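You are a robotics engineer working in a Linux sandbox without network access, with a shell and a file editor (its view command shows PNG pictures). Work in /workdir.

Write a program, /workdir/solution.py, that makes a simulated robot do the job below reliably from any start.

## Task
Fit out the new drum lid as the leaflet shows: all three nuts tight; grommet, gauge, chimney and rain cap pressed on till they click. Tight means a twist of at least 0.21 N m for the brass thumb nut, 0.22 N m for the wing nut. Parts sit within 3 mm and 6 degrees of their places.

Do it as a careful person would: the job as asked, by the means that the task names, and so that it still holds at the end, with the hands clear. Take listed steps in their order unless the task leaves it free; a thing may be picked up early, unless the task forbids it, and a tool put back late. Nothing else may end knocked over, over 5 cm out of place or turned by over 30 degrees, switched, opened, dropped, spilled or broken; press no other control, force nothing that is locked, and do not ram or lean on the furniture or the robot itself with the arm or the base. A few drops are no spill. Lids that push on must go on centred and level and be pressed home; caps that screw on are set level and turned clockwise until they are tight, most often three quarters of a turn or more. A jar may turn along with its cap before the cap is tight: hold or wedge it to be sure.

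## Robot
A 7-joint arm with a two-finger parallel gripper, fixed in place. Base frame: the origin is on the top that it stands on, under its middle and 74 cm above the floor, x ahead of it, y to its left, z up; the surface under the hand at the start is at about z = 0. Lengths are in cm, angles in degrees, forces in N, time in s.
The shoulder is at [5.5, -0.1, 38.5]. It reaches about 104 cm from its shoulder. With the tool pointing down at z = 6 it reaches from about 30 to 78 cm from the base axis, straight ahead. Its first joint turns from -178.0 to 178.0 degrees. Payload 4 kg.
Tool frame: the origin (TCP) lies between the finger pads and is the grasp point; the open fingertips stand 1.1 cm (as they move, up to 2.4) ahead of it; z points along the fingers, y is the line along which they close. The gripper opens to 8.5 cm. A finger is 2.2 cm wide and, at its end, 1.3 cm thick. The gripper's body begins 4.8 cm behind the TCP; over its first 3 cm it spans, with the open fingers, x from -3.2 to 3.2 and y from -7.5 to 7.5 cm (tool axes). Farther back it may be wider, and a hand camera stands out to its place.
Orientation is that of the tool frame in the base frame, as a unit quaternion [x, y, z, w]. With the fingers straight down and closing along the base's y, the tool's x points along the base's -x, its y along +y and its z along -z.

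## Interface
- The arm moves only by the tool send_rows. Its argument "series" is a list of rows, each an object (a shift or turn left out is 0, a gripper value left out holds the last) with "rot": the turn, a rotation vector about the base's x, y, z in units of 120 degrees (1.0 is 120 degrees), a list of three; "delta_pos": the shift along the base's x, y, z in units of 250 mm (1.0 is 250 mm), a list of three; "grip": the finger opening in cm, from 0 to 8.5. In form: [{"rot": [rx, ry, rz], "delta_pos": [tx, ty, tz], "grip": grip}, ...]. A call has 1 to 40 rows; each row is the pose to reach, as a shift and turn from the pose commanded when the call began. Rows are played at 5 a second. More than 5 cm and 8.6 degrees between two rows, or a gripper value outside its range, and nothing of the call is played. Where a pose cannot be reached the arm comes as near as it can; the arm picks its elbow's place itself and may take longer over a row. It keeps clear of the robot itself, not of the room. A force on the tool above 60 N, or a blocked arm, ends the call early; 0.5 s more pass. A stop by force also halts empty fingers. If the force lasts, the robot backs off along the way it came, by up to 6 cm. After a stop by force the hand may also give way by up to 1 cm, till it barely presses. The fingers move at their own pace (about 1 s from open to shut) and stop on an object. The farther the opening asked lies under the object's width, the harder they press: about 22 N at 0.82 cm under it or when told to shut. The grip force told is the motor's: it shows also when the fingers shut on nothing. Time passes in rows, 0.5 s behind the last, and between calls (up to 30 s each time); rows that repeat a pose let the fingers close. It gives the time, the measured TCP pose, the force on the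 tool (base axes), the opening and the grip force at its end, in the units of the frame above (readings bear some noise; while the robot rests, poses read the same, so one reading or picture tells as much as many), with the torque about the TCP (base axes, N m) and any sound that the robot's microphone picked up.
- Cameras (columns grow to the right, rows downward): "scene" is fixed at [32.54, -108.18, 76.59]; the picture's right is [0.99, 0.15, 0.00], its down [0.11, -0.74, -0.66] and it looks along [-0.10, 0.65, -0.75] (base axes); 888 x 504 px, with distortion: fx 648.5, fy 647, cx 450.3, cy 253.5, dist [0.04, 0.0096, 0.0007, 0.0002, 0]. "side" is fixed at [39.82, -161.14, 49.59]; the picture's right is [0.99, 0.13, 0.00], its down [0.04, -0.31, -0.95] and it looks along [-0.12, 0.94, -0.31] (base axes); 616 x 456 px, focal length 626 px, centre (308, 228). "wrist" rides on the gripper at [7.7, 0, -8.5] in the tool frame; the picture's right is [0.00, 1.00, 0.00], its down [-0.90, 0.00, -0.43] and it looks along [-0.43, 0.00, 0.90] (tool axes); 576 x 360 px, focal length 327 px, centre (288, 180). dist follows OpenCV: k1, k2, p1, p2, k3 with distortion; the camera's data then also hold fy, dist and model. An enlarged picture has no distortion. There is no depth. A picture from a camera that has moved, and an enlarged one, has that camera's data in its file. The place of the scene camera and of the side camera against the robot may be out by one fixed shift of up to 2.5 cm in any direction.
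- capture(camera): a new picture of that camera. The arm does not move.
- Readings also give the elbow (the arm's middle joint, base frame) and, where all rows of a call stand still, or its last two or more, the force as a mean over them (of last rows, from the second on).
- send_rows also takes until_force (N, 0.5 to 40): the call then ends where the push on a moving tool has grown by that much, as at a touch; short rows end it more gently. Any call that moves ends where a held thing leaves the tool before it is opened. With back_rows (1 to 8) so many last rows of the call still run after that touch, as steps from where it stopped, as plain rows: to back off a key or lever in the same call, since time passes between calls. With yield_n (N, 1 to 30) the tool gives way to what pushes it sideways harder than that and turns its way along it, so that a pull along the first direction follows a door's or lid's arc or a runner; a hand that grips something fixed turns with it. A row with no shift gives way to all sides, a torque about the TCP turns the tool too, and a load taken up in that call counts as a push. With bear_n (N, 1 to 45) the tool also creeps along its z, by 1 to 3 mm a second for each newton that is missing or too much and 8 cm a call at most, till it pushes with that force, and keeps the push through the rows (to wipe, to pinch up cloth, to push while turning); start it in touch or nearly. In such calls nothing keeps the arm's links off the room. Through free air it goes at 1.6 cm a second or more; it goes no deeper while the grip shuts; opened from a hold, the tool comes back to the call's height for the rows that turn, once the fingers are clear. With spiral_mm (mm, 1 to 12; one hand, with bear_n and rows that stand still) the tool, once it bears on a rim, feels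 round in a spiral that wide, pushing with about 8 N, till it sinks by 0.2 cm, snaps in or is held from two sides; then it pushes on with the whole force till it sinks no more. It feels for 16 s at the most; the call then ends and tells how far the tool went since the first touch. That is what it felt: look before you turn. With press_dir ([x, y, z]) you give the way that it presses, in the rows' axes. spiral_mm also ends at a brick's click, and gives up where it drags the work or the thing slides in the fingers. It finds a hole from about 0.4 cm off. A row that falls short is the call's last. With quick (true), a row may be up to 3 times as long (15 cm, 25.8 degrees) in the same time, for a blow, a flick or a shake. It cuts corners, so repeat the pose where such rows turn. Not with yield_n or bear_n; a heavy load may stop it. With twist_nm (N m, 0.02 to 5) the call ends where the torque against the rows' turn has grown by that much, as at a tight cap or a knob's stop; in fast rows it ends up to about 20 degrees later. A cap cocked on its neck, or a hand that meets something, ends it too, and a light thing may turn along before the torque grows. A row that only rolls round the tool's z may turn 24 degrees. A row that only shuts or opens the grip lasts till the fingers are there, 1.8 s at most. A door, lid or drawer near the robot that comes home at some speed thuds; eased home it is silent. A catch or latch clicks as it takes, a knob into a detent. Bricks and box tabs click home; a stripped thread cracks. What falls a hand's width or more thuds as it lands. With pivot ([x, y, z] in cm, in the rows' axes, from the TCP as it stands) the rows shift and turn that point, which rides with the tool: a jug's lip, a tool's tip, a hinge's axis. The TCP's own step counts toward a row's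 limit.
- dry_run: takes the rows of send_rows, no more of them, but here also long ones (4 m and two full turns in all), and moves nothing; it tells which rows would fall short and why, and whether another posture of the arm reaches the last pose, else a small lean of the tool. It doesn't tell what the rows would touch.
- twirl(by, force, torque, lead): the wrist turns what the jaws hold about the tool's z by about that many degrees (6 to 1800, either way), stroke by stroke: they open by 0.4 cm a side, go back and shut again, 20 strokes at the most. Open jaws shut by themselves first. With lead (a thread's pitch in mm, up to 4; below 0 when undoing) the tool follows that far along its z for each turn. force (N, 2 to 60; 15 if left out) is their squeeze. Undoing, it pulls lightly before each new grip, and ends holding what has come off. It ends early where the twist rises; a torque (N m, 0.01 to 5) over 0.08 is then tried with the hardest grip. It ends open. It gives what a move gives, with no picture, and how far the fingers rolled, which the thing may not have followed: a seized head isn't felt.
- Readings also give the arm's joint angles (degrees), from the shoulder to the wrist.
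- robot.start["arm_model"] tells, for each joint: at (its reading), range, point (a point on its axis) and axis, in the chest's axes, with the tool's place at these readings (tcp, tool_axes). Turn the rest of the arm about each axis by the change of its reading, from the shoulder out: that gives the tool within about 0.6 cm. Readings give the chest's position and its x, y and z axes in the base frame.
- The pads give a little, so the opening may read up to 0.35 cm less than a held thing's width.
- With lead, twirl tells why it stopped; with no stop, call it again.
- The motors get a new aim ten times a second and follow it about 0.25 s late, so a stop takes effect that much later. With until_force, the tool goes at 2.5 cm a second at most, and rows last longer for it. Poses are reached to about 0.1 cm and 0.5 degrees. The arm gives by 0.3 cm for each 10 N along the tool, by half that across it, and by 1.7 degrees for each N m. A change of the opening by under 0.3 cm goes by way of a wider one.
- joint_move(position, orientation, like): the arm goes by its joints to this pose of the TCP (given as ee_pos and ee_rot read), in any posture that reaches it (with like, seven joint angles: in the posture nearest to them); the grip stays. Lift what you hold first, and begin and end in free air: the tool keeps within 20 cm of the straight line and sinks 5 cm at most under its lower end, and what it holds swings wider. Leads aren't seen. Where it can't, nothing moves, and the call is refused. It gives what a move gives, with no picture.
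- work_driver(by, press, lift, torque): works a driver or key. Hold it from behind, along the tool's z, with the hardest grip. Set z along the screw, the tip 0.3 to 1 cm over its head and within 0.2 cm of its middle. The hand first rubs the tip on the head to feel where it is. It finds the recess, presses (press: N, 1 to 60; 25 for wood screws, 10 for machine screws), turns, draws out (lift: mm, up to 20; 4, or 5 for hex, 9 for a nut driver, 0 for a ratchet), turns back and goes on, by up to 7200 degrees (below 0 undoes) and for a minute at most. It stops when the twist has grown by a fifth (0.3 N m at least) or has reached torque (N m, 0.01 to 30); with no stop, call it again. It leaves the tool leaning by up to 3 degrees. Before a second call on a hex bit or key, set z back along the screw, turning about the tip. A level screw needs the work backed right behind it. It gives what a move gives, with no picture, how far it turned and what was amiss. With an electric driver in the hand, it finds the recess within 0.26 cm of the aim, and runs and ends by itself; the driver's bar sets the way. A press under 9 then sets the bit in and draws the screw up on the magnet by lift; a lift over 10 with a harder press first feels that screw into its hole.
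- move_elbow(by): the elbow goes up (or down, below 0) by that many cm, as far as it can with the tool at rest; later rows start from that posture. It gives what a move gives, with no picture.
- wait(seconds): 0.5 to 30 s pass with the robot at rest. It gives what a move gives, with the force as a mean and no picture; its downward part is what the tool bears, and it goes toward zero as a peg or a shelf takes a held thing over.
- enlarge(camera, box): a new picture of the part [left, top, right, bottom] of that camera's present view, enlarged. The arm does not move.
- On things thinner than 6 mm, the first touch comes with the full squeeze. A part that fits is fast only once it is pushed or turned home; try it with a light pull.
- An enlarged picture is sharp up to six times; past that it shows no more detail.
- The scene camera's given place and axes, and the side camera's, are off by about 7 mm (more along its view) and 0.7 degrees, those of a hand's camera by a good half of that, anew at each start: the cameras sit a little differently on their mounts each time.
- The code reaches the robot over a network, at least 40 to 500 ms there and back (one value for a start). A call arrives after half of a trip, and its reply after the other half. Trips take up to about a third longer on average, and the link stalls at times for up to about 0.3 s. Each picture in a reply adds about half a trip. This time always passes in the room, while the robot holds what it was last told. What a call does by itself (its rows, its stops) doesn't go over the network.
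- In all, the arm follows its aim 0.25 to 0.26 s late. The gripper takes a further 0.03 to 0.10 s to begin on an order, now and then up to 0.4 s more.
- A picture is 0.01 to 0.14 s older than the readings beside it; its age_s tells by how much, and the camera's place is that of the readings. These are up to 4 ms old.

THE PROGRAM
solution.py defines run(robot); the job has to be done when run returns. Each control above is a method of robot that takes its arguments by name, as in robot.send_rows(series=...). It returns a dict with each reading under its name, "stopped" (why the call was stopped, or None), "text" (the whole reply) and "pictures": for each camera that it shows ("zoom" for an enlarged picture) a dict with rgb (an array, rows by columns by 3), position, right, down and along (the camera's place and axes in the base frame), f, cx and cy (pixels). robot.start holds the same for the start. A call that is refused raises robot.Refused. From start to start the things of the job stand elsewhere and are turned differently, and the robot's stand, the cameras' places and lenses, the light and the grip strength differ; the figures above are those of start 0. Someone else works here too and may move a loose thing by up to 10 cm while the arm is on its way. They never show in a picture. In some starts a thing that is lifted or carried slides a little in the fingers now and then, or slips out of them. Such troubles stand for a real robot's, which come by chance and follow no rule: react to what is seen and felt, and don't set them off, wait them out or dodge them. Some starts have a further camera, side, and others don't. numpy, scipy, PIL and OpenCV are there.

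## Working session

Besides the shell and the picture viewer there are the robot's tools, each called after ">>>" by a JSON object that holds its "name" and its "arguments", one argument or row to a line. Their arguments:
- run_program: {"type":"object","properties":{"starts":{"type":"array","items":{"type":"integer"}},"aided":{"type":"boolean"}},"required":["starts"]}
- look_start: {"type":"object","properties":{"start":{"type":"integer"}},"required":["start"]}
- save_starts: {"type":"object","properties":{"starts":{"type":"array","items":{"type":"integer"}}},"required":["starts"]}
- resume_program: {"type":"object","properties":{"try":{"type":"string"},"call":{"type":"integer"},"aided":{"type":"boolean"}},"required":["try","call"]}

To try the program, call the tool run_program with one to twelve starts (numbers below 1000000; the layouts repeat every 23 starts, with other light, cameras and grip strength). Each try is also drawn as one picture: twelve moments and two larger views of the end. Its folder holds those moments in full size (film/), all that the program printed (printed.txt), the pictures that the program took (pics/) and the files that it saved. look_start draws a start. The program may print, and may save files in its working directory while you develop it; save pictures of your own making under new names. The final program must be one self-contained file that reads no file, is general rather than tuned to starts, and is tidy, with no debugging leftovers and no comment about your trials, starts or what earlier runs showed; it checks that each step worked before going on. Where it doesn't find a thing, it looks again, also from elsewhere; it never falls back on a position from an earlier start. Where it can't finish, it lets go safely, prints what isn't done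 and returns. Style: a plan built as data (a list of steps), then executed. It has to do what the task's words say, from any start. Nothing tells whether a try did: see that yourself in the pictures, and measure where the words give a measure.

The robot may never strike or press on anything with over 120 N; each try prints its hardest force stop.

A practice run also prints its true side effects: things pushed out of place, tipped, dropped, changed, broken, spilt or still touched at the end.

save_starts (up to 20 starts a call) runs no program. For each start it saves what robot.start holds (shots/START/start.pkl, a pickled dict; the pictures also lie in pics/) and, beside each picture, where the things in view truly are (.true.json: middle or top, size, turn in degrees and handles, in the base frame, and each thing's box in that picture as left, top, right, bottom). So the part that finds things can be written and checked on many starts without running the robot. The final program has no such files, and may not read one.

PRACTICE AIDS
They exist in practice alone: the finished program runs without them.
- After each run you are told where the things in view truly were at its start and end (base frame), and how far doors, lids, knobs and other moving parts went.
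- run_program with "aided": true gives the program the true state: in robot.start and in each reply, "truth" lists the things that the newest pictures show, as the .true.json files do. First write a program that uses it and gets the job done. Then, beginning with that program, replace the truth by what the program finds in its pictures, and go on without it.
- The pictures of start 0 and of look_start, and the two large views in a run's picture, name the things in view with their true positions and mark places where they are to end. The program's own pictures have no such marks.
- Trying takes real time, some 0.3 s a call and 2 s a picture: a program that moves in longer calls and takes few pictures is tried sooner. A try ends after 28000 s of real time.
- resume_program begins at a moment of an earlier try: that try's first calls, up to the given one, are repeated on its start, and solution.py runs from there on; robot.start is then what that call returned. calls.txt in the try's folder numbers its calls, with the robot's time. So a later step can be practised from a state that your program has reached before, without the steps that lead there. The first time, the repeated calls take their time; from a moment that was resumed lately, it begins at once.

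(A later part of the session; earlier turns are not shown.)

```bash
cd /workdir/dev; cat p3_vision.py
```

```text
# ------------------------------------------------------------------ vision

# Hue range (degrees), saturation range and brightness range, the last against the picture's median.
COLOURS = {
    "black": ((-180, 180), (0.0, 0.35), (0.0, 0.9)),
    "steel": ((-180, 180), (0.0, 0.25), (0.0, 9.0)),
    "print": ((-180, 180), (0.0, 0.3), (0.7, 9.0)),
    "wood": ((15, 45), (0.25, 0.7), (0.7, 9.0)),
    "brown": ((-10, 24), (0.2, 0.8), (0.3, 1.5)),
    "brass": ((36, 70), (0.12, 1.0), (0.4, 9.0)),
    "copper": ((12, 34), (0.6, 1.0), (0.5, 9.0)),
    "blue": ((-170, -120), (0.35, 1.0), (0.2, 9.0)),
    "red": ((-15, 14), (0.5, 1.0), (0.4, 9.0)),
}


def sample(image, pixels):
    return cv2.remap(image, pixels.astype(np.float32), None, cv2.INTER_LINEAR)


class Camera:
    """What is learnt about a camera: how it sits on its mount, and its colour cast."""

    def __init__(self):
        self.mount, self.cast = np.zeros(6), np.ones(3, np.float32)


class View:
    """One picture, with the hand's pose and opening if the fingers may show in it."""

    def __init__(self, picture, camera, hand=None):
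        self.camera, self.hand, self.image = camera, hand, np.asarray(picture["rgb"], np.float32)
        axes = np.array([picture["right"], picture["down"], picture["along"]], float).T
        self.nominal = Pose(picture["position"], Rotation.from_matrix(axes).as_matrix())
        self.focal = np.array([picture["f"], picture.get("fy", picture["f"])], float)
        self.centre = np.array([picture["cx"], picture["cy"]], float) - 0.5
        self.barrel = np.array(picture.get("dist", [0, 0]), float)[:2]
        self.brightness = float(np.median(self.image.max(axis=2)))

    @property
    def pose(self):
        return self.nominal @ Pose(self.camera.mount[:3], turn(self.camera.mount[3:]))

    def project(self, points):
        local = self.pose.local(points)
        flat = local[..., :2] / np.maximum(local[..., 2:], 0.1)
        square = np.minimum((flat ** 2).sum(axis=-1, keepdims=True), 1.0)
        return flat * (1 + self.barrel[0] * square + self.barrel[1] * square ** 2) * self.focal + self.centre

    def pixel_size(self, points):
        return np.maximum(self.pose.local(points)[..., 2], 0.1) / self.focal[0]

    def shows(self, points):
        """Which points lie within the picture and clear of the fingers."""
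        pixels = self.project(points)
        seen = ((pixels > 3) & (pixels < np.array(self.image.shape[1::-1]) - 4)).all(axis=-1)
        if self.hand:
            tool, opening = self.hand
            eye, local = tool.local(self.pose.place), tool.local(points)
            for x in (-1.2, 0.0, 1.2):
                share = (eye[0] - x) / np.maximum(eye[0] - local[..., 0], 1e-6)
                _, y, z = np.moveaxis(eye + share[..., None] * (local - eye), -1, 0)
                seen &= (share > 1) | (z > fingertip(opening) + 0.1) | (abs(y) < opening / 2 - 0.05)
        return seen

    def normals(self, points, directions):
        along = unit(self.project(points + 0.01 * directions) - self.project(points))
        return np.stack([-along[:, 1], along[:, 0]], axis=1)

    def coloured(self, rgb, colour):
        """Which of the picture's values have the named colour."""
        hue, saturation, value = np.moveaxis(cv2.cvtColor(rgb / self.camera.cast, cv2.COLOR_RGB2HSV), -1, 0)
        levels = zip((wrap(hue), saturation, value / self.brightness), COLOURS[colour])
        return np.all([(low <= level) & (level <= high) for level, (low, high) in levels], axis=0)

    def colouring(self, body):
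        """The share of the body's area that has its colour."""
        specks = body.pose(body.shape.specks)
        seen = self.shows(specks)
        tinted = self.coloured(sample(self.image, self.project(specks)[None]), body.shape.colour)[0]
        return float((tinted & seen).sum() / max(1, seen.sum()))

    def match(self, body, window, others):
        """For each visible edge point: the point, its normal, the edge found near it and that edge's strength."""
        points, directions = body.outline(self.pose.place, others)
        seen = self.shows(points)
        points, directions = points[seen], directions[seen]
        pixels, normals = self.project(points), self.normals(points, directions)
        if len(points) == 0:
            return points, normals, pixels, np.zeros(0)
        step = np.maximum(window / self.pixel_size(points), 2.0)[:, None] / 8
        across = pixels[:, None] + (step * np.arange(-14, 15))[..., None] * normals[:, None]
        along = (np.maximum(step, 0.7) * normals[:, ::-1] * [1, -1])[:, None]
        strip = np.mean([sample(self.image, across + k * along) for k in (-2, -1, 0, 1, 2)], axis=0)
        blur = max(1.2, 0.6 / float(np.median(step)))
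        slope = ndimage.gaussian_filter1d(strip, blur, axis=1, order=1)
        contrast = length(slope) * blur * 1.45 / (strip.mean(axis=(1, 2))[:, None] + 30)
        before, here, after = contrast[:, 5:-7], contrast[:, 6:-6], contrast[:, 7:-5]
        strength = np.where((here >= before) & (here > after), here ** 2 / (here ** 2 + 0.05 ** 2), 0.0)
        best = (strength * np.exp(-(np.arange(-8, 9) / 8) ** 2)).argmax(axis=1)
        before, here, after, strength = (a[np.arange(len(best)), best] for a in (before, here, after, strength))
        offset = best - 8 + np.clip((before - after) / (2 * (before - 2 * here + after) - 1e-9), -1, 1)
        return points, normals, pixels + offset[:, None] * step * normals, strength


class Patch:
    """A square of a view, laid level: per cell an edge's doubled direction and whether a colour is present."""

    def __init__(self, view, colour, centre, half, grain):
        self.eye, self.z = view.pose.place, centre[2]
        self.grain, self.corner = max(grain, 0.8 * float(view.pixel_size(centre))), centre[:2] - half
        x, y = np.meshgrid(*(low + np.arange(0, 2 * half, self.grain) for low in self.corner))
        points = np.dstack([x, y, np.full_like(x, self.z)])
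        image = sample(cv2.GaussianBlur(view.image, (0, 0), 0.5 * self.grain / view.pixel_size(centre)),
                       view.project(points))
        dx, dy = (cv2.Sobel(np.log(image + 30), -1, *order) / 8 for order in ((1, 0), (0, 1)))
        xx, yy, xy = ((a * b).mean(axis=2) for a, b in ((dx, dx), (dy, dy), (dx, dy)))
        edges = np.dstack([xx - yy, 2 * xy]) / (xx + yy + 0.035 ** 2)[..., None]
        present = view.coloured(image, colour)
        if colour == "print":
            present = 3.0 * present * ndimage.gaussian_filter(length(edges), 3)
        maps = np.dstack([edges, present]) * view.shows(points)[..., None]
        self.maps = cv2.GaussianBlur(maps.astype(np.float32), (0, 0), 0.8)

    def cells(self, points):
        share = (self.eye[2] - self.z) / np.maximum(self.eye[2] - points[..., 2:], 1.0)
        return (self.eye[:2] + (points - self.eye)[..., :2] * share - self.corner) / self.grain

    def blank(self, body):
        """Wipe out the cells in which a known body shows."""
        hull = cv2.convexHull(np.round(self.cells(body.skin())).astype(np.int32))
        cv2.fillConvexPoly(self.maps, hull, (0, 0, 0))
        cv2.polylines(self.maps, [hull], True, (0, 0, 0), 3)

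    def stencil(self, body):
        """The cells in which the body should show, and what each of their channels counts."""
        points, directions = body.outline(self.eye)
        u, v = unit(self.cells(points + 0.01 * directions) - self.cells(points)).T
        specks = body.pose(body.shape.specks)
        weights = np.vstack([np.stack([v * v - u * u, -2 * u * v, 0 * u], axis=1) / (len(points) + 20),
                             np.tile([0, 0, 0.3 / len(specks)], (len(specks), 1))])
        return self.cells(np.vstack([points, specks])), weights

    def score(self, body):
        cells, weights = self.stencil(body)
        return float((sample(self.maps, cells[None])[0] * weights).sum())

    def slide(self, body, reach):
        """Slide the body level by up to reach cm. Gives the best score and the body there."""
        cells, weights = self.stencil(body)
        cells = np.round(cells).astype(int)
        stride = self.grain * (self.eye[2] - body.middle[2]) / (self.eye[2] - self.z)
        margin, low, size = int(np.ceil(reach / stride)), cells.min(axis=0), np.ptp(cells, axis=0) + 1
        template = np.zeros((size[1], size[0], 3), np.float32)
        np.add.at(template, tuple((cells - low).T[::-1]), weights)
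        window = cv2.warpAffine(self.maps, np.float32([[1, 0, margin - low[0]], [0, 1, margin - low[1]]]),
                                tuple(int(n) for n in size + 2 * margin), flags=cv2.INTER_NEAREST)
        _, score, _, spot = cv2.minMaxLoc(cv2.matchTemplate(window, template, cv2.TM_CCORR))
        return score, body.at(body.pose.shifted(at_height((np.array(spot) - margin) * stride, 0)))


def refine(views, body, leeway, others=(), frame=np.eye(3), windows=(0.3, 0.2, 0.12, 0.08, 0.06), mount_leeway=None):
    """Fit the body's pose to the edges in the views. Gives the share of its outline that is borne out, and the body.

    leeway tells how far it may shift along and turn about the frame's axes. With mount_leeway
    the camera's seat on its mount is fitted as well.
    """
    camera, pivot = views[0].camera, body.middle
    mount = camera.mount.copy()
    spread = np.array([*leeway, *(mount_leeway or [0] * 6)], float)
    free = np.flatnonzero(spread)

    def placed(state):
        change = np.zeros(12)
        change[free] = state * spread[free]
        camera.mount = mount + change[6:]
        return body.pose.turned(frame @ change[3:6], pivot).shifted(frame @ change[:3])

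    def misses(state):
        motion = placed(state) @ matched.inverse()
        return np.concatenate([((view.project(motion(points)) - found) * normals).sum(axis=1)
                               for view, (points, normals, found, _) in zip(views, matches)])

    state = np.zeros(len(free))
    for window in windows:
        matched = placed(state)
        matches = [view.match(body.at(matched), window, others) for view in views]
        strength = np.concatenate([match[3] for match in matches])
        if len(strength) < 12:
            return 0.0, body
        size = np.concatenate([view.pixel_size(match[0]) for view, match in zip(views, matches)])
        noise = np.hypot(0.3, 0.015 / size)
        for _ in range(3):
            miss = misses(state)
            slopes = np.stack([misses(state + 1e-4 * e) - miss for e in np.eye(len(state))], axis=1) * 1e4
            tolerance = np.maximum(noise, window / 4 / size)
            weight = strength / (1 + (miss / tolerance) ** 2) / noise ** 2 * min(1.0, 40 * len(views) / len(miss))
            state = state - np.linalg.solve((slopes.T * weight) @ slopes + np.eye(len(state)),
                                            slopes.T @ (weight * miss) + state)
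    quality = np.mean(strength * np.exp(-0.5 * (misses(state) / (1.5 * noise)) ** 2))
    return float(quality), body.at(placed(state))


def resting(shape, axes, support):
    """The shape turned to the axes, with its middle over the support point and its lowest point level with it."""
    lowest = (shape.skin @ axes[2]).min()
    return Body(shape, Pose(support - at_height(axes @ shape.middle, lowest), axes))


def upright_postures(shape):
    step, period = np.clip(60 / shape.size, 5, 20), {DISC: 90, GAUGE: 0}.get(shape, shape.period)
    return [spin(angle) for angle in np.arange(0, period or 1, step)]


def fallen_postures(shape):
    """The ways a part may lie after a fall."""
    if shape is BAR:
        return [axes @ pitch(slope) @ turn([roll, 0, 0])
                for axes in upright_postures(shape) for slope in (-14, 0, 14) for roll in (0, 90)]
    twists = {WING_NUT: (0, 60, 90, 120), DISC: (0, 22, 45, 68)}.get(shape, (0,))
    tilts = (20, 40, 65, 90) if shape.reversible else (20, 40, 65, 90, 112, 135, 160, 180)
    return [spin(heading) @ pitch(tilt) @ spin(twist) for tilt in tilts for twist in twists
            for heading in np.linspace(0, 360, 1 + int(20 * np.sin(np.radians(tilt))), endpoint=False)]


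def scan(view, shape, postures, centre, radius, grain, ground=None, known=()):
    """The likeliest places and postures of the shape resting within the radius of the centre, best first."""
    patch = Patch(view, shape.colour, centre + UP * min(shape.high[2], 5.0), radius + shape.size, grain)
    for body in known:
        patch.blank(body)
    height = view.pose.place[2] - centre[2]
    count = int(np.ceil(radius / max(2.0, 3 * grain * height / shape.high[2], 0.25 * shape.size)))
    offsets = (2 * np.arange(count) + 1 - count) * radius / count
    anchors = np.array([centre + [x, y, 0] for x in offsets for y in offsets])
    if ground:
        anchors[:, 2] = ground.height(anchors)
    finds = [patch.slide(resting(shape, axes, anchor), radius / count + grain)
             for anchor in anchors if view.shows(anchor) or count < 3 for axes in postures]
    return [body for _, body in ranked([patch.slide(body, 4 * grain) for _, body in ranked(finds)[:60]])]


def ranked(finds):
    return sorted(finds, key=lambda find: -find[0])


def alike(a, b):
    """Whether two poses of a shape are nearly the same."""
    return (length(a.middle - b.middle) < 0.3 * a.shape.size
            and angle_between(a.pose.axes[:, 2], b.pose.axes[:, 2]) < 15
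            and (a.shape not in (BAR, WING_NUT) or abs(a.pose.axes[:, 0] @ b.pose.axes[:, 0]) > 0.96))


def polish(views, body, others, window):
    """Fit a body whose pose is roughly known. One that is about level is taken as level unless that fits worse."""
    windows, twist = np.geomspace(window, 0.06, 6), 10 if body.shape.period else 0
    best = refine(views, body, [0.6, 0.6, 0.6, 10, 10, twist], others, body.pose.axes, windows)
    start = min(body, best[1], key=lambda body: body.pose.tilt)
    if start.pose.tilt > 12:
        return best
    level = start.at(start.pose.levelled(start.middle))
    quality, level = refine(views, level, [0.6, 0.6, 0.6, 0, 0, twist], others, windows=windows)
    return ranked([best, (1.1 * quality, level)])[0]


def pin_down(views, guesses, others, grain, keep):
    """Settle the height of the guesses, which stem from the first view, fit the best few to all views and rank them."""
    eye, raised, tried = views[0].pose.place, [], []
    for guess in guesses:
        if len(tried) == 2 * keep or any(alike(guess, earlier) for earlier in tried):
            continue
        tried.append(guess)
        first, second = (Patch(view, guess.shape.colour, guess.middle, guess.shape.size + 3, grain) for view in views)
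        ray, floor = (eye - guess.middle) / (eye - guess.middle)[2], guess.skin()[:, 2].min()
        along = [guess.at(guess.pose.shifted(ray * rise)) for rise in np.arange(-floor - 0.2, max(6.0 - floor, 2.0), 0.3)]
        score, body = ranked([(second.score(body), body) for body in along])[0]
        raised.append((score + first.score(body), body))
    finds = [polish(views, body, others, 4 * grain) for _, body in ranked(raised)[:keep]]
    return ranked([(quality * min(1.0, 0.3 + 3 * views[0].colouring(body)), body) for quality, body in finds])


def orient(views, body):
    """Turn a round body about its axis till its marks agree best with the views."""
    patches = [Patch(view, body.shape.colour, body.middle, body.shape.size, 0.04) for view in views]
    twins = [body.at(body.pose @ Pose(axes=spin(angle))) for angle in range(0, 360, 3)]
    return max(twins, key=lambda twin: sum(patch.score(twin) for patch in patches))
```

```bash
cd /workdir/dev; cat p4_arm.py
```

```text
# ------------------------------------------------------------------ the arm

WIDE_OPEN = 8.5
NO_LOAD = np.zeros((0, 3))


def cuboids(boxes, step):
    """Points on the faces of boxes, given by their x, y and z ranges, and of their mirror images across y = 0."""
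    faces = []
    for box in boxes:
        ticks = [np.linspace(low, high, int((high - low) / step) + 2) for low, high in box]
        for k in range(3):
            faces.append(np.stack(np.meshgrid(*ticks[:k], box[k], *ticks[k + 1:]), axis=-1).reshape(-1, 3))
    return np.vstack([*faces, np.vstack(faces) * [1, -1, 1]])


@lru_cache
def hand_model(opening):
    """Points on the fingers, and on the linkage, palm, camera and wrist, in the tool frame."""
    tip, inner = fingertip(opening), opening / 2
    fingers = cuboids([((-1.1, 1.1), (inner, inner + 1.3), (tip - 2.0, tip)),
                       ((-1.1, 1.1), (inner, inner + 2.2), (tip - 4.5, tip - 2.0))], 0.4)
    bulk = cuboids([((-2.0, 2.0), (0, max(inner + 3.5, 6.0)), (-4.8, tip - 4.5)),
                    ((-3.2, 3.2), (0, 7.5), (-7.8, -4.8)),
                    ((-4.7, 9.5), (0, 4.7), (-12.0, -7.3)),
                    ((-4.7, 4.7), (0, 4.7), (-24.0, -12.0))], 1.5)
    return fingers, bulk


class Relief:
    """How high things stand over each spot of the table, with their outlines grown by a little, more or much."""
    CELL, COUNT = 0.2, 700

    def __init__(self, bodies):
        self.corner = bodies[0].pose.place[:2] - self.CELL * self.COUNT / 2
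        heights = np.zeros((self.COUNT, self.COUNT), np.float32)
        for body in bodies:
            skin = body.skin()
            np.maximum.at(heights, self.cells(skin), skin[:, 2].astype(np.float32))
        self.maps = [cv2.dilate(heights, cv2.getStructuringElement(cv2.MORPH_ELLIPSE, (n, n))) for n in (3, 11, 27)]

    def cells(self, points):
        return tuple(np.clip((points[..., :2] - self.corner) / self.CELL, 0, self.COUNT - 1).astype(int).T)

    def height(self, points, growth=0):
        return self.maps[growth][self.cells(points)]

    def gap(self, points, growth=0):
        return float((points[:, 2] - self.height(points, growth)).min())

    def clearance(self, tool, opening):
        """How much lower the hand could go without touching."""
        fingers, bulk = hand_model(opening)
        return min(self.gap(tool(fingers)), self.gap(tool(bulk), 1) - 0.4)

    def headroom(self, tool, opening, load=NO_LOAD):
        """How far the hand has to rise before it may travel."""
        return max(0.0, 2.0 - self.gap(tool(np.vstack([*hand_model(opening), load])), 2))


class Arm:
    """Moves, forces and pictures. pose is the tool's pose as measured, aim the one last commanded."""

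    def __init__(self, robot):
        self.robot, self.state, self.sounds = robot, dict(robot.start), []
        self.holding, self.load = False, NO_LOAD
        model, chest = robot.start["arm_model"], robot.start["chest position"]
        _, self.shoulder, _, elbow, _, wrist, _ = np.add(model["point"], chest)
        self.links = length(np.diff([self.shoulder, elbow, wrist, np.add(model["tcp"], chest)], axis=0))
        self.camera = Camera()
        self.sight = View(robot.start["pictures"]["wrist"], self.camera)
        self.eye, self.aim = self.pose.inverse() @ self.sight.nominal, self.pose

    @property
    def pose(self):
        return Pose(self.state["ee_pos"], Rotation.from_quat(self.state["ee_rot"]).as_matrix())

    @property
    def opening(self):
        return float(np.clip(round(self.state["grip_width"], 1), 0.0, WIDE_OPEN))

    def azimuth(self, point):
        return bearing(point - self.shoulder)

    def posture(self, tool):
        """With the elbow up: the wrist's distance from the shoulder, and its twist, bend and roll."""
        upper, fore, hand = self.links
        wrist = tool.place - hand * tool.axes[:, 2] - self.shoulder
        span, side = length(wrist), unit(np.cross(UP, wrist))
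        along = np.clip((upper ** 2 + span ** 2 - fore ** 2) / (2 * span), -upper, upper)
        forearm = unit(wrist) * (span - along) - np.cross(unit(wrist), side) * np.sqrt(upper ** 2 - along ** 2)
        hinge = unit(np.cross(forearm, tool.axes[:, 2]))
        roll = bearing([-hinge @ tool.axes[:, 1], hinge @ tool.axes[:, 0]])
        return span, angle_between(hinge, side), angle_between(forearm, tool.axes[:, 2]), roll

    def strain(self, tool):
        """How awkward a pose is for the arm; infinite if it is out of reach."""
        span, twist, bend, roll = self.posture(tool)
        if not 26.3 < span < 71.5 or twist > 110 or not 4 < bend < 110 or abs(roll) > 150:
            return np.inf
        excess = [(29 - span) / 2, (span - 69.5) / 2, (twist - 70) / 30, (18 - bend) / 10, (bend - 95) / 10, (abs(roll) - 90) / 40]
        return float(np.maximum(excess, 0).sum())

    def act(self, control, **arguments):
        """Use a control. Gives the reason why it stopped, if it did."""
        reply = getattr(self.robot, control)(**arguments)
        self.state.update(reply)
        self.sounds.append(str(reply.get("heard", "")))
        self.aim, stopped = self.pose, reply["stopped"] or ""
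        if self.holding and ("left the tool" in stopped or self.opening < 0.5):
            self.holding, self.load = False, NO_LOAD
            raise Trouble("the part slipped out of the fingers")
        if any("out of reach" in key for key in reply):
            raise Trouble("a pose was out of reach")
        return stopped

    def follow(self, poses, grip=None, **limit):
        """Go through the poses. Tells whether the limit on force or twist ended the move."""
        for first in range(0, len(poses), 40):
            batch = poses[first:first + 40]
            rows = [{"delta_pos": ((pose.place - self.aim.place) / 25).tolist(),
                     "rot": (rotvec_of(pose.axes @ self.aim.axes.T) / 120).tolist(),
                     **({} if grip is None else {"grip": float(grip)})} for pose in batch]
            stopped = self.act("send_rows", series=rows, **limit)
            if stopped and not limit:
                raise Trouble(f"the arm was stopped: {stopped}")
            if stopped:
                return True
            self.aim = batch[-1].blended(self.pose, 0.25)
        return False

    def move(self, goal, step=3.0, grip=None):
        self.follow([*self.aim.towards(goal, step), goal], grip)

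    def settle(self, goal):
        """Move to a near pose and correct what is left over."""
        for _ in range(4):
            self.move(goal, 1.0)
            if length((self.pose.place - goal.place)[:2]) < 0.06:
                return

    def feel(self, goal, step, force):
        """Move straight to the goal or to a touch. Tells whether it was a touch."""
        way = unit(goal.place - self.aim.place)
        touched = self.follow([*self.aim.towards(goal, step), goal], until_force=force)
        if touched:
            self.aim = goal.shifted(way * ((self.pose.place - goal.place) @ way))
        return touched

    def twist(self, angle, step, torque=None):
        """Roll the hand clockwise about its own axis. Tells whether the twist rose by the torque."""
        start, count = self.aim, int(np.ceil(abs(angle) / step))
        poses = [start @ Pose(axes=spin(angle * k / count)) for k in range(1, count + 1)]
        stopped = self.follow(poses, **({"twist_nm": torque} if torque else {}))
        if stopped:
            self.aim = Pose(start.place, self.pose.axes)
        return stopped

    def force(self):
        self.follow([self.aim] * 3)
        return np.array(self.state["mean force"])

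    def grip(self, opening):
        self.holding, self.load = False, NO_LOAD
        self.follow([self.aim] * 2, grip=min(opening, WIDE_OPEN))

    def route(self, start, goal):
        """Poses from start to goal along which the wrist stays within its range of roll."""
        ends = []
        for pose, roll in ((start, self.state["joint angles"][6]), (goal, self.posture(goal)[3])):
            lean = swing(-UP, pose.axes[:, 2])
            yaw = bearing(turn(-lean) @ pose.axes[:, 0]) - self.azimuth(pose.place)
            ends.append([*pose.place, *lean, roll + wrap(yaw - roll)])
        change = np.diff(ends, axis=0)[0]
        count = int(max(length(change[:3]) / 2.9, (length(change[3:6]) + abs(change[6]) + length(change[:2])) / 7)) + 2
        return [Pose(state[:3], turn(state[3:6]) @ tool_axes(state[6] + self.azimuth(state[:3])))
                for state in np.linspace(*ends, count)]

    def travel(self, goal, relief, grip=None):
        """Rise, cross over everything that is in the way and come down to the goal."""
        poses, opening = self.route(self.aim, goal), max(self.opening, grip or 0.0)
        heights = np.array([pose.place[2] + relief.headroom(pose, opening, self.load) for pose in poses])
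        heights = np.minimum(np.maximum.accumulate(heights), np.maximum.accumulate(heights[::-1])[::-1])
        index = np.arange(len(poses))
        heights = (heights - 2.5 * abs(index - index[:, None])).max(axis=1)
        way = [Pose(at_height(pose.place, z), pose.axes) for pose, z in zip(poses, heights)]
        if heights[0] > self.aim.place[2] + 0.3:
            self.follow(self.aim.towards(way[0], 3.0))
        way = [self.aim, *way[1:], way[-1], goal]
        self.follow([*(pose for a, b in zip(way, way[1:]) for pose in a.towards(b, 4.0)), goal], grip)

    def picture(self, point=None, half=0.0):
        """The hand camera's view, or an enlarged view that reaches half cm each way from the point."""
        if point is None:
            picture = self.robot.capture(camera="wrist")["pictures"]["wrist"]
        else:
            self.sight.nominal = self.pose @ self.eye
            size = np.array(self.sight.image.shape[1::-1], float)
            span = size * np.clip(2 * half / self.sight.pixel_size(point) / size[1], 1 / 6, 1.0)
            corner = np.clip(self.sight.project(point) - span / 2, 0, size - span)
            box = [int(v) for v in (*corner, *(corner + span))]
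            picture = self.robot.enlarge(camera="wrist", box=box)["pictures"]["zoom"]
        return View(picture, self.camera, (self.pose, self.opening))
```

```bash
cd /workdir/dev; cat p5_job.py
```

```text
# ------------------------------------------------------------------ the workbench

CONVINCING = 0.45
# Radius of the post or block in which a part is kept on the board, and how far that reaches above the part's foot.
HOLDERS = {DISC: (1.2, 0.0), WASHER: (0.55, 0.0), GROMMET: (2.4, 0.8), GAUGE: (2.4, 4.2)}
PLAINEST_FIRST = [RAIN_CAP, BAR, DISC, GAUGE, GROMMET, THUMB_NUT, WASHER, CHIMNEY, WING_NUT, SPACER]


class Bench:
    """What is known of the things on the table, and the ways to look at them."""

    def __init__(self, arm):
        self.arm, self.lid, self.board = arm, None, None
        self.fixtures, self.loose = [], []

    def bodies(self, but=None):
        return [self.lid, *(part for part in self.loose if part is not but and part.pose)]

    def relief(self, but=None):
        return Relief([*self.bodies(but), self.board, *self.fixtures])

    def stances(self, point, distance, relief, sides, heading):
        """The handiest tool poses from which the camera looks at the point, one for each sideways offset."""
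        options = []
        for yaw in range(-60, 61, 20):
            for lean in range(-25, 46, 5):
                axes = tool_axes(self.arm.azimuth(point) + heading + yaw, lean)
                poses = [Pose(point - axes @ self.arm.eye([side * distance, 0, distance]), axes) for side in sides]
                cost = abs(yaw) / 40 + abs(lean - 12) / 30 + max(self.arm.strain(pose) for pose in poses)
                options.append((cost, poses))
        for cost, poses in sorted(options, key=lambda option: option[0]):
            if cost < np.inf and not any(relief.headroom(pose, WIDE_OPEN, self.arm.load) for pose in poses):
                return poses
        if distance < 50:
            return self.stances(point, distance + 5, relief, sides, heading)
        raise Trouble("there is no room to look from")

    def look(self, point, distance, half=None, sides=(-0.2, 0.2), heading=0.0):
        """Views of the point from two sides, enlarged if half is given."""
        relief, views = self.relief(), []
        poses = self.stances(point, distance, relief, sides, heading)
        for pose in sorted(poses, key=lambda pose: length(pose.place - self.arm.pose.place)):
            self.arm.travel(pose, relief, None if self.arm.holding else WIDE_OPEN)
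            views.append(self.arm.picture(point, half) if half else self.arm.picture())
        return views

    def survey(self, shapes):
        """Get the lay of the table from the scene camera, then measure it with the hand camera."""
        scene = View(self.arm.robot.start["pictures"]["scene"], Camera())
        for _ in range(3):
            self.lid = scan(scene, LID_BLANK, [np.eye(3)], at_height(self.arm.pose.place, 0), 60, 0.5)[0]
            hint = self.lid.pose.place
            self.board = scan(scene, BOARD, upright_postures(BOARD), hint, 45, 0.5)[0]
            leaflet = scan(scene, LEAFLET, upright_postures(LEAFLET)[::2], hint, 45, 0.7)[0]
            self.fixtures = [leaflet]
            if self.find_lid():
                break
            scene = View(self.arm.robot.capture(camera="scene")["pictures"]["scene"], Camera())
        else:
            raise Impasse("the lid was not found")
        self.calibrate()
        offset = self.lid.pose.place - hint
        self.fixtures = [leaflet.at(leaflet.pose.shifted(offset) @ Pose([0, y, 0])) for y in (-2.0, 0.0)]
        self.board.pose = self.board.pose.shifted(offset)
        self.take_stock(shapes)

    def find_lid(self):
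        """Look for the lid from well above where it is thought to be. Tells whether it was found."""
        centre = at_height(self.lid.pose.place, 0)
        view, = self.look(centre + UP * LID_TOP, 33, sides=[0])
        lid = Body(LID)
        lid.fitted = self.lid.fitted
        patch = Patch(view, LID.colour, centre + UP * LID_TOP, 32, 0.2)
        score, lid = ranked([patch.slide(lid.at(Pose(centre, spin(yaw))), 13) for yaw in range(0, 360, 3)])[0]
        if score > 0.4:
            self.lid = refine([view], lid, [1, 1, 0, 0, 0, 3], windows=(1.0, 0.6, 0.3, 0.2))[1]
        return score > 0.4

    def calibrate(self):
        """Learn the hand camera's seat and colour cast from views of the lid."""
        top = self.lid.pose(UP * LID_TOP)
        views = [self.look(top, distance, sides=[0], heading=heading)[0]
                 for heading, distance in ((0, 33), (-70, 33), (0, 21), (70, 33))]
        quality, self.lid = refine(views, self.lid, [1, 1, 0.03, 0, 0, 3], mount_leeway=[0.5] * 6,
                                   windows=(1.0, 0.7, 0.5, 0.3, 0.2, 0.12, 0.1))
        paint = views[0].project(self.lid.pose(ring(11.5, LID_TOP)[:, :3]))
        grey = np.median(sample(views[0].image, paint[None])[0], axis=0)
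        self.arm.camera.cast = (grey / grey.mean()).astype(np.float32)

    def take_stock(self, shapes):
        """Find the board and the parts on it. A part that is not made out is left to be sought later."""
        views = self.look(self.board.middle, 42, sides=(-0.12, 0.12))
        board = scan(views[0], BOARD, upright_postures(BOARD), self.board.pose.place, 8, 0.3)[0]
        self.board = refine(views, board, [1, 1, 0, 0, 0, 3], windows=(1.0, 0.6, 0.3, 0.15))[1]
        for shape in sorted(shapes, key=PLAINEST_FIRST.index):
            known = self.bodies()[1:]
            guesses = scan(views[0], shape, upright_postures(shape), self.board.pose(UP * 1.5), 20, 0.1, known=known)
            quality, part = pin_down(views, guesses, known, 0.1, 2)[0]
            self.loose.append(part if quality > 0.35 else Body(shape))
            if quality > 0.35 and shape in HOLDERS and part.pose.place[2] > 0.8:
                radius, height = HOLDERS[shape]
                holder = Shape("wood", [tube(0, radius, 0, part.pose.place[2] + height - 0.2)])
                self.fixtures.append(Body(holder, Pose(at_height(part.middle, 0))))

    def follow_lid(self, views, others=()):
        """Bring the lid's pose up to date. Tells whether the views bear it out."""
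        quality, lid = refine(views, self.lid, [0.4, 0.4, 0, 0, 0, 2], others, windows=(0.6, 0.4, 0.25, 0.15, 0.1, 0.07))
        if quality > 0.35:
            self.lid = lid
        return quality > 0.35

    def inspect(self, part, guess):
        """Take a close look at a guess. If the part is there, note its pose and give the views."""
        shape, others = part.shape, self.bodies(but=part)
        views = self.look(guess.middle, max(22.0, 1.8 * shape.size), 0.6 * shape.size + 1.5)
        quality, found = polish(views, guess, others, 0.4)
        if quality < CONVINCING + 0.1:
            foot = at_height(guess.middle, guess.skin()[:, 2].min())
            postures = upright_postures(shape) + fallen_postures(shape)
            guesses = scan(views[0], shape, postures, foot, 2.0, 0.06, known=others[1:])
            quality, found = ranked([(quality, found), *pin_down(views, guesses, others, 0.06, 4)])[0]
        if quality > 0.3 and shape.period == 360:
            quality, found = ranked([(quality, found), polish(views, orient(views, found), others, 0.15)])[0]
        if quality < CONVINCING or any(length(found.middle - other.middle) < 1.0 for other in others[1:]):
            return None
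        part.pose = found.pose
        return views

    def locate(self, part, hunch):
        """Measure where the part is; if it is not where it was, seek it in ever wider circles. Gives close views."""
        last = part.middle if part.pose else self.board.middle
        views = part.pose and part.skin()[:, 2].min() < self.relief(but=part).height(last, 1) + 1.5 and self.inspect(part, part)
        if views:
            return views
        part.pose = None
        ground = Relief([Body(LID_BLANK, self.lid.pose), self.board])
        middle = (self.lid.middle + self.board.middle) / 2
        outskirts = [at_height(place, 0) for place in around(28, range(0, 360, 60), middle)]
        places = sorted([self.lid.middle, middle, self.board.middle], key=lambda place: length(place - last))
        for place, distance, radius in [(last, 28, 9), *((place, 40, 17) for place in places + outskirts)]:
            centre, others = at_height(place, ground.height(place)), self.bodies()
            try:
                overview = self.look(centre, distance, sides=(-0.15, 0.15))
            except Trouble:
                continue
            postures = upright_postures(part.shape) + fallen_postures(part.shape)
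            guesses = scan(overview[0], part.shape, postures, centre, radius, 0.1, ground, others[1:])
            for quality, guess in pin_down(overview, [part.at(hunch), *guesses], others, 0.1, 6)[:2]:
                views = quality > 0.3 and self.inspect(part, guess)
                if views:
                    return views
        raise Impasse("the part was not found")


# ------------------------------------------------------------------ grasps

@dataclass(frozen=True)
class Grip:
    """Where the pads take a part: its width there, the height on its axis, and how far the tips may go past that."""
    width: float
    height: float
    depth: float
    headings: tuple = ()


GRIPS = {
    SPACER: [Grip(1.8, 1.4, 0.3)],
    BAR: [Grip(2.6, 0.8, 0.6, (0, 180))],
    THUMB_NUT: [Grip(2.85, 0.95, 0.6)],
    DISC: [Grip(7.4, 0.15, 0.35)],
    WASHER: [Grip(2.2, 0.2, 0.35)],
    WING_NUT: [Grip(1.45, 0.8, 0.6, (0, 180)), Grip(3.8, 1.45, 0.7, (90, 270))],
    GROMMET: [Grip(2.6, 1.4, 0.4)],
    GAUGE: [Grip(4.6, 5.5, 0.7)],
    CHIMNEY: [Grip(4.4, 5.0, 1.2)],
    RAIN_CAP: [Grip(5.6, 2.3, 1.5)],
}
LEANS = [0, *(sign * lean for lean in (4, 8, 12, 16, 20, 25, *range(30, 180, 8)) for sign in (-1, 1))]
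GAPE = 1.4


@dataclass
class Grasp:
    """A way to take a part that lies at a pose: hand is the tool's pose in the part's frame."""
    pose: Pose
    grip: Grip
    hand: Pose
    heading: float
    lean: float
    cost: float

    @property
    def opening(self):
        return min(self.grip.width + GAPE, WIDE_OPEN)


def slant(tool):
    return angle_between(tool.axes[:, 2], -UP)


class Planner:
    """Chooses how to take a part so that it can also be put where it is wanted."""

    def __init__(self, bench, part):
        self.arm, self.board, self.part = bench.arm, bench.board, part
        self.relief, self.emptied = bench.relief(), bench.relief(but=part)

    def grasps(self):
        """All grasps that come from above and are within reach, handiest first."""
        shape, poses, found = self.part.shape, [self.part.pose], []
        if shape.reversible:
            poses.append(self.part.pose @ Pose(UP * shape.high[2], turn([180, 0, 0])))
        for pose in poses:
            level = bearing(pose.axes[2]) if pose.tilt > 2 else 0.0
            for grip in GRIPS[shape]:
                for heading in grip.headings or level + np.arange(0, 360, 15):
                    for lean in LEANS:
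                        axes = tool_axes(heading, lean)
                        _, slope, down = pose.axes[2] @ axes
                        for share in (1.0, 0.7, 0.4, 0.15) if down < -0.46 and abs(slope) < 0.45 else ():
                            hand = Pose(UP * grip.height + axes[:, 2] * (grip.depth * share - fingertip(grip.width)), axes)
                            cost = slant(pose @ hand) / 15 + 3 * (1 - share) + 5 * abs(slope) + GRIPS[shape].index(grip)
                            found.append(Grasp(pose, grip, hand, heading, lean, cost + self.arm.strain(pose @ hand)))
        return sorted((grasp for grasp in found if grasp.cost < np.inf), key=lambda grasp: grasp.cost)

    def effort(self, grasp, pose, relief, slack=0.0):
        """What it costs to have the hand on the part at this pose and to rise from there; infinite if it cannot be."""
        tool = pose @ grasp.hand
        strain = self.arm.strain(tool)
        if strain == np.inf or min(relief.clearance(tool, grasp.opening),
                                   self.emptied.clearance(tool, grasp.grip.width)) < -slack:
            return np.inf
        rise = self.emptied.headroom(tool, grasp.opening, grasp.hand.local(self.part.shape.specks))
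        return max(strain, self.arm.strain(tool.raised(rise + 1.0)))

    def best(self, targets, slack):
        """The cheapest pair of a grasp and one of the (extra cost, pose) targets offered for it, or None."""
        best, least = None, np.inf
        for grasp in self.grasps():
            if grasp.cost >= least:
                break
            start = grasp.cost + self.effort(grasp, grasp.pose, self.relief, 0.05) / 2
            for extra, pose in targets(grasp) if start < least else ():
                cost = start + extra + slant(pose @ grasp.hand) / 15 + length(rotvec_of(pose.axes @ grasp.pose.axes.T)) / 120
                if cost < least:
                    cost += self.effort(grasp, pose, self.emptied, slack)
                if cost < least:
                    best, least = (grasp, pose), cost
        return best

    def direct(self, goal, turns, slack):
        """Straight to the goal, turned about its axis by one of the (extra cost, angle) turns."""
        targets = [(extra, goal @ Pose(axes=spin(angle))) for extra, angle in turns]
        return self.best(lambda grasp: targets if abs(grasp.lean) < 62 else (), slack)

    def layover(self):
        """To a free spot on the board, more upright than the part is now or else lying across the arm's way."""
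        shape, free = self.part.shape, []
        for spot in self.board.pose([(x, y, 1.0) for x in range(-10, 11, 4) for y in range(-12, 13, 4)]):
            surround = spot + np.vstack([ring(share * (shape.size / 2 + 1), 0)[:, :3] for share in (0.3, 0.65, 1.0)])
            if self.emptied.gap(surround) > -0.1:
                free.append(spot)
        tilts = [90] if shape in (GROMMET, GAUGE) else [0, 40, 90]

        def targets(grasp):
            for tilt in (tilt for tilt in tilts if abs(abs(grasp.lean) - tilt) < 62):
                for spot in free:
                    for side in (-90, 90):
                        axes = spin(self.arm.azimuth(spot) + side) @ pitch(np.copysign(tilt, grasp.lean)) @ spin(-grasp.heading)
                        yield tilt / 10, resting(shape, axes, spot).pose
        return self.best(targets, 0.3)
```

```bash
cd /workdir/dev; cat p6_plan.py; cat devtail.py
```

```text
# ------------------------------------------------------------------ the work

@dataclass(frozen=True)
class Step:
    """One step of the leaflet. Heights are those of the part's foot in the lid's frame."""
    name: str
    shape: Shape
    spot: tuple
    mouth: float             # where the part first meets its stud or hole
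    seat: float              # where it ends
    fastening: str = ""      # "screw", "press" or none
    period: int = 0          # if given, the part is lined up with the lid to a multiple of this angle

    @property
    def entered(self):
        """A part that is less than this far above its seat has found the way in."""
        return 0.75 * (self.mouth - self.seat)


PLAN = [
    Step("first spacer", SPACER, LONG_STUDS[0], 9.9, 4.5),
    Step("second spacer", SPACER, LONG_STUDS[1], 9.9, 4.5),
    Step("handle bar", BAR, (0.0, 0.0), 9.9, 6.9, period=180),
    Step("first thumb nut", THUMB_NUT, LONG_STUDS[0], 9.9, 8.5, "screw"),
    Step("second thumb nut", THUMB_NUT, LONG_STUDS[1], 9.9, 8.5, "screw"),
    Step("damper disc", DISC, SHORT_STUD, 6.9, 4.5, period=360),
    Step("washer", WASHER, SHORT_STUD, 6.9, 4.8),
    Step("wing nut", WING_NUT, SHORT_STUD, 6.9, 5.2, "screw"),
    Step("grommet", GROMMET, GAUGE_HOLE, 4.5, 3.7, "press"),
    Step("gauge", GAUGE, GAUGE_HOLE, 5.7, 1.5, "press"),
    Step("chimney", CHIMNEY, COLLAR, 5.93, 4.5, "press"),
    Step("rain cap", RAIN_CAP, COLLAR, 11.5, 10.3, "press"),
]
TIGHT = 0.3
# How far above its seat the fingertips take a nut to turn it.
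TURNING_HEIGHT = {THUMB_NUT: 0.45, WING_NUT: 0.78}
# Sideways offsets at which the way in is felt for, one after the other.
PROBES = [(0, 0), (0, 0), *around(0.13, [0, 180, 90, 270]), *around(0.25, range(30, 390, 60))]


class Fitter:
    """Carries out the steps of the plan."""

    def __init__(self, robot):
        self.arm = Arm(robot)
        self.bench = Bench(self.arm)
        self.held, self.origin = None, None

    def goal(self, step):
        return self.bench.lid.pose @ Pose([*step.spot, step.seat])

    def height_left(self, part, step):
        """How far the part is above its seat; infinite unless it sits squarely over it."""
        offset = self.goal(step).inverse() @ part.pose
        if part.shape.reversible and offset.tilt > 90:
            offset = offset @ Pose(UP * part.shape.high[2], turn([180, 0, 0]))
        square = offset.tilt < 5 and (not step.period or abs(wrap(offset.yaw, step.period)) < 3)
        return abs(offset.place[2]) if square and length(offset.place[:2]) < 0.5 else np.inf

    def carry_out(self, step):
        """Look at the part and do what it needs next, till it is seen on its seat and is fast."""
        bench = self.bench
        part = min((part for part in bench.loose if part.shape is step.shape),
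                   key=lambda part: length(part.middle - bench.lid.middle) if part.pose else np.inf)
        fast = False
        for _ in range(12):
            try:
                views = bench.locate(part, self.goal(step))
                left = self.height_left(part, step)
                if left < 0.3 and (fast or not step.fastening):
                    bench.loose.remove(part)
                    part.pose = Pose([*step.spot, step.seat], spin(part.pose.yaw - bench.lid.pose.yaw))
                    bench.lid.fitted.append(part)
                    return
                if left < step.entered and step.fastening == "screw":
                    fast = self.tighten(part, step)
                else:
                    fast = self.transfer(part, step, views)
            except Trouble as trouble:
                print(f"{step.name}: {trouble}; trying again")
                self.back_off()
        raise Impasse("too many attempts failed")

    def transfer(self, part, step, views):
        """Take the part to its place, or lay it down for a better grasp. Tells whether it clicked home."""
        planner = Planner(self.bench, part)
        turns = [(6.0 if angle and part.shape is GAUGE else 0.0, angle) for angle in range(0, 360, step.period or 15)]
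        direct = planner.direct(self.goal(step), turns, 0.05 if step.fastening == "press" else 0.35)
        choice = direct or planner.layover()
        if not choice:
            raise Impasse("the part lies where the hand cannot take it")
        grasp, target = choice
        self.pick(part, grasp, views, planner)
        if not direct:
            self.set_down(target @ grasp.hand)
            return False
        self.insert(step, self.goal(step).inverse() @ target, planner.emptied)
        fast = step.fastening == "press" and self.press()
        self.let_go()
        return fast

    def pick(self, part, grasp, views, planner):
        """Check once more from just above that the part is there, take it and draw it clear."""
        arm, part.pose = self.arm, grasp.pose
        tool = part.pose @ grasp.hand
        arm.travel(tool.raised(planner.relief.headroom(tool, grasp.opening)), planner.relief, grasp.opening)
        near, others = arm.picture(part.middle, 0.6 * part.shape.size + 1.0), self.bench.bodies(but=part)
        if refine([near], part, [0.1, 0.1, 0.1, 0, 0, 0], others)[0] < 0.25:
            raise Trouble("the part is no longer where it was")
        leeway = [0.2, 0.2, 0.2, 0, 0, 2 if part.shape.period else 0]
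        part.pose = refine([*views, near], part, leeway, others, part.pose.axes, (0.2, 0.12, 0.08, 0.06))[1].pose
        tool = part.pose @ grasp.hand
        arm.move(Pose(at_height(tool.place, arm.aim.place[2]), tool.axes))
        if arm.feel(tool.raised(0.5), 0.5, 5.0) or arm.feel(tool, 0.12, 2.5):
            if arm.pose.place[2] > tool.place[2] + 0.45:
                raise Trouble("the fingers met something on the way down")
            arm.move(arm.aim.raised(0.03 + fingertip(grasp.grip.width) - fingertip(grasp.opening)))
        self.origin = arm.pose
        arm.grip(0.0)
        if abs(arm.opening - grasp.grip.width) > 0.45:
            arm.grip(grasp.opening)
            raise Trouble("the fingers missed the part")
        held = grasp.hand.inverse().shifted(tool.local(self.origin.place) * [-1, 0, -1])
        self.held, arm.holding, arm.load = (part, held), True, held(part.shape.specks)
        if arm.feel(arm.aim.raised(planner.emptied.headroom(arm.aim, grasp.opening, arm.load)), 0.5, 12.0):
            raise Trouble("the part is stuck")

    def check_hold(self, view):
        """Measure how the part sits between the pads: as expected, unless another pose fits clearly better."""
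        part, held = self.held
        tool, others = self.arm.pose, [self.bench.lid]
        expected = part.at(tool @ held)
        quality, body = refine([view], expected, [0.05, 0.03, 0.05, 0.3, 0.7, 0.3], others, tool.axes, (0.15, 0.1, 0.06))
        shifted = [expected.pose.turned(tool.axes[:, 1] * angle, tool(UP * 1.5)).shifted(-UP * drop)
                   for angle in (0, -8, 8, -18, 18) for drop in (0.0, 0.35, 0.7, 1.1)]
        rival, other = ranked([refine([view], part.at(pose), [0.3, 0.05, 0.3, 0.5, 6, 0.5], others, tool.axes)
                               for pose in shifted])[0]
        if rival > 1.25 * quality:
            quality, body = rival, other
        self.held = part, tool.inverse() @ body.pose
        return body

    def insert(self, step, target, relief):
        """Line the part up over its place, feel for the way in and lower it."""
        arm, bench, rise = self.arm, self.bench, step.mouth - step.seat
        arm.sounds.clear()
        for probe in PROBES:
            part, held = self.held
            hover = (self.goal(step) @ target).raised(rise + 2.5) @ held.inverse()
            if length(arm.aim.place - hover.place) > 4.0:
                arm.travel(hover, relief)
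            else:
                arm.move(hover, 1.0)
            near = arm.picture((arm.pose @ held)(UP * (part.shape.high[2] - 2.5) / 2), 0.5 * part.shape.size + 2.0)
            if not bench.follow_lid([arm.picture(), near], [self.check_hold(near)]):
                if not bench.find_lid():
                    raise Trouble("the lid is no longer where it was")
                relief = bench.relief(but=part)
                continue
            seated = (self.goal(step) @ target @ self.held[1].inverse()).shifted(at_height(probe, 0))
            arm.settle(seated.raised(rise + 0.35))
            if self.sink(seated, rise) < step.entered:
                return
        raise Trouble("the part would not go on")

    def sink(self, seated, rise):
        """Lower the hand, giving way to sideways forces, till it gets no farther. Gives the height left."""
        arm, seat, level = self.arm, seated.place[2], np.inf
        for depth, pace in ((rise - 0.8, 0.1), (0.5, 0.3), (-0.3, 0.1)):
            while arm.aim.place[2] > seat + depth + 0.1:
                if not arm.feel(Pose(at_height(seated.place, seat + depth), seated.axes), pace, 4.0):
                    break
                if arm.pose.place[2] > level - 0.08:
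                    return arm.pose.place[2] - seat
                level, pace = arm.pose.place[2], 0.1
                seated = Pose(arm.pose.place + 0.02 * arm.force(), seated.axes)
        return arm.pose.place[2] - seat

    def press(self):
        """Push the held part home. Tells whether it clicked."""
        arm = self.arm
        for force in (24.0, 36.0):
            arm.feel(arm.aim.raised(-1.6), 0.1, force)
            if any(sound in "".join(arm.sounds) for sound in ("click", "snap", "pop")):
                return True
        return False

    def let_go(self):
        """Open the fingers just enough and draw them off upwards."""
        (part, held), self.held = self.held, None
        part.pose = self.arm.pose @ held
        self.arm.grip(self.arm.opening + GAPE)
        self.arm.move(self.arm.aim.raised(2.0), 1.0)

    def set_down(self, tool):
        """Put the held part down with the hand at about this pose."""
        relief = self.bench.relief(but=self.held[0])
        self.arm.travel(tool.raised(relief.headroom(tool, self.arm.opening, self.arm.load)), relief)
        if not self.arm.feel(tool.raised(0.5), 0.4, 4.0):
            self.arm.feel(tool.raised(-1.0), 0.1, 2.5)
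        self.let_go()

    def back_off(self):
        """After trouble, put a part that is still held back where it came from."""
        try:
            if self.arm.holding:
                self.set_down(self.origin)
        except Trouble as trouble:
            print(f"while putting a part back: {trouble}")
        if self.held:
            (part, held), self.held = self.held, None
            part.pose = self.arm.pose @ held

    def tighten(self, nut, step):
        """Turn a nut down its stud in half turns, the last bit slowly. Tells whether it got tight."""
        arm, width, opening = self.arm, GRIPS[nut.shape][0].width, 2 * nut.shape.high[0] + 1.1
        place = at_height(nut.pose.place, self.goal(step).place[2] + TURNING_HEIGHT[nut.shape] + fingertip(width))
        end = arm.azimuth(place) - 100
        sweep = 20 + (nut.pose.yaw - end - 20) % 180 if nut.shape.period else 180
        arm.travel(Pose(place + UP * 3.5, tool_axes(end + sweep)), self.bench.relief(), opening)
        if arm.feel(Pose(place, arm.aim.axes), 0.3, 4.0):
            raise Trouble("the fingers met something on the way down")
        for _ in range(24):
            arm.grip(0.0)
            if abs(arm.opening - width) > 0.6:
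                arm.grip(opening)
                raise Trouble("the fingers missed the nut")
            arm.move(arm.aim.raised(-0.1))
            tight = arm.twist(sweep, 20.0, 0.12) and arm.twist(40.0, 2.0, TIGHT) and arm.twist(20.0, 2.0, TIGHT)
            arm.grip(opening)
            if tight:
                nut.pose = Pose(at_height(place, self.goal(step).place[2]), spin(bearing(arm.pose.axes[:, 0])))
                return True
            past = wrap(bearing(arm.aim.axes[:, 0]) - end - 90) + 90
            sweep = 20 + (past - 20) % 180
            if sweep > past + 90:
                arm.twist(-180.0, 22.0)
            arm.settle(Pose(place, tool_axes(end + sweep)))
        return False


def run(robot):
    fitter, to_do = Fitter(robot), list(PLAN)
    try:
        fitter.bench.survey([step.shape for step in PLAN])
        while to_do:
            fitter.carry_out(to_do[0])
            to_do.pop(0)
    except (Trouble, Impasse, robot.Refused) as reason:
        print(f"Stopped: {reason}. Not done: {', '.join(step.name for step in to_do)}.")
    fitter.arm.move(fitter.arm.aim.raised(6.0))


# ---- development only
import pickle as _pickle, time as _time, traceback as _tb
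np.set_printoptions(suppress=True, precision=2, linewidth=200)
_T = None
def _log(*a): print(*a, file=_T, flush=True)
def _d(b): return f"{b.pose.place} tilt {b.pose.tilt:.1f} yaw {b.pose.yaw:.1f}" if b is not None and b.pose else None
_NAMES = {SPACER:'spacer',BAR:'handle',THUMB_NUT:'thumb',DISC:'disc',WASHER:'washer',WING_NUT:'wing',GROMMET:'grommet',GAUGE:'gauge',CHIMNEY:'chimney',RAIN_CAP:'cap',LID:'new drum lid',BOARD:'board'}
class _Rec:
    def __init__(s, robot): s._r = robot; s.start = robot.start; s.Refused = robot.Refused; s.last = robot.start; s.log = []; s.truth = []; s.n = 0
    def __getattr__(s, name):
        def call(**kw):
            s.n += 1
            r = getattr(s._r, name)(**kw)
            if 'ee_pos' in r:
                s.last = r
                _log('   ', s.n, name[:4], len(kw.get('series', [])), *[f'{k[:5]}={v}' for k, v in kw.items() if k != 'series'], 't', r['t'], r['ee_pos'], 'F', r.get('mean force', r['ft_force']), r['wrist_torque'], 'g', r['grip_width'], r['finger_force'], [round(j) for j in r['joint angles']], r.get('heard', ''), (r['stopped'] or '').replace('stopped in ', '').replace('the force on the tool changed', 'FORCE')[:40], *[k for k in r if 'reach' in k])
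            for cam, pic in r.get('pictures', {}).items():
                s.truth = r.get('truth') or []
                s.log.append(dict(tag=_tag[0], n=s.n, cam=kw.get('camera'), pic={k: v for k, v in pic.items() if k != 'rgb'}, p=s.last['ee_pos'], q=s.last['ee_rot'], grip=s.last['grip_width'], truth=r.get('truth'), t=s.last['t']))
                _log('   ', s.n, 'picture', len(s.log) - 1, cam)
                _pickle.dump(s.log, open('log.pkl', 'wb'))
            return r
        return call
_tag = ['']; _R = [None]; _F = [None]
def _truth(b):
    T = [t for t in _R[0].truth if _NAMES.get(b.shape, '?') in t['name']]
    if not T or not b.pose: return ''
    t = min(T, key=lambda t: length(np.array(t['centre']) - b.middle))
    return f"| true-est {np.array(t['centre']) - b.middle} tilt {t.get('tilt')} yaw {t.get('yaw')}"
def _wrap(owner, name, after):
    f = getattr(owner, name) if owner else globals()[name]
    def g(*a, **k):
        t0 = _time.process_time(); r = f(*a, **k); m = after(r, *a, **k)
        if m: _log(name, m, f'[{_time.process_time() - t0:.1f}s]')
        return r
    setattr(owner, name, g) if owner else globals().__setitem__(name, g)
_depth = [0]
_pd = pin_down
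def pin_down(*a, **k):
    _depth[0] += 1; t0 = _time.process_time(); r = _pd(*a, **k); _depth[0] -= 1
    _log('pin_down', _NAMES[r[0][1].shape], *[f'{q:.2f} {b.middle.round(1)} t{b.pose.tilt:.0f};' for q, b in r[:3]], _truth(r[0][1]), f'[{_time.process_time() - t0:.1f}s]'); return r
_wrap(None, 'polish', lambda r, *a, **k: not _depth[0] and f'{_NAMES[r[1].shape]} q {r[0]:.2f} {_d(r[1])} {_truth(r[1])}')
_wrap(None, 'scan', lambda r, *a, **k: f'{len(a[2])} postures')
_rf = refine
def refine(views, body, leeway, *a, **k):
    r = _rf(views, body, leeway, *a, **k)
    if body.shape is LID or list(leeway[:3]) in ([0.1] * 3, [0.2] * 3, [0.05, 0.03, 0.05]):
        _log('refine', _NAMES[body.shape], leeway[:3], f'q {r[0]:.2f} moved {r[1].pose.place - body.pose.place} {rotvec_of(r[1].pose.axes @ body.pose.axes.T)}', _d(r[1]), _truth(r[1]))
    return r
_wrap(Planner, 'best', lambda r, *a, **k: f'lean {r[0].lean} heading {r[0].heading:.0f} w {r[0].grip.width} hand {r[0].hand.place} cost {r[0].cost:.2f} pick {np.array(a[0].arm.posture(r[0].pose @ r[0].hand))} place {np.array(a[0].arm.posture(r[1] @ r[0].hand))} target tilt {r[1].tilt:.0f} yaw {r[1].yaw:.0f}' if r else 'none')
_wrap(Fitter, 'check_hold', lambda r, s, v: f'held {s.held[1].place} {_d(r)} {_truth(r)}')
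_wrap(Fitter, 'sink', lambda r, s, b, i: f'left {r:.2f} of {i:.2f}')
_wrap(Bench, 'calibrate', lambda r, s: f'mount {s.arm.camera.mount} cast {s.arm.camera.cast}')
_fi = Fitter.__init__
def _init(s, robot): _fi(s, robot); _F[0] = s
Fitter.__init__ = _init
def _stepper(f):
    def g(s, step):
        _tag[0] = step.name; _log('=====', step.name, 't', _R[0].last['t'], 'call', _R[0].n)
        _pickle.dump(dict(n=_R[0].n, mount=s.arm.camera.mount, cast=s.arm.camera.cast, lid=(s.bench.lid.pose.place, s.bench.lid.pose.axes), board=(s.bench.board.pose.place, s.bench.board.pose.axes)), open('state.pkl', 'wb'))
        if any(w in step.name for w in _SKIP): return
        f(s, step)
    return g
Fitter.carry_out = _stepper(Fitter.carry_out)
_print = print
def print(*a, **k):
    _print(*a, **k)
    if 'file' not in k: _print('PRINT', *a, file=_T, flush=True)
_run = run
def run(robot):
    global _T
    _T = open('trace.txt', 'w'); _R[0] = _Rec(robot)
    try: _run(_R[0])
    except Exception: print(_tb.format_exc()[-900:])
    print('end t', _R[0].last['t'], 'calls', _R[0].n, 'cpu', round(_time.process_time()))
```

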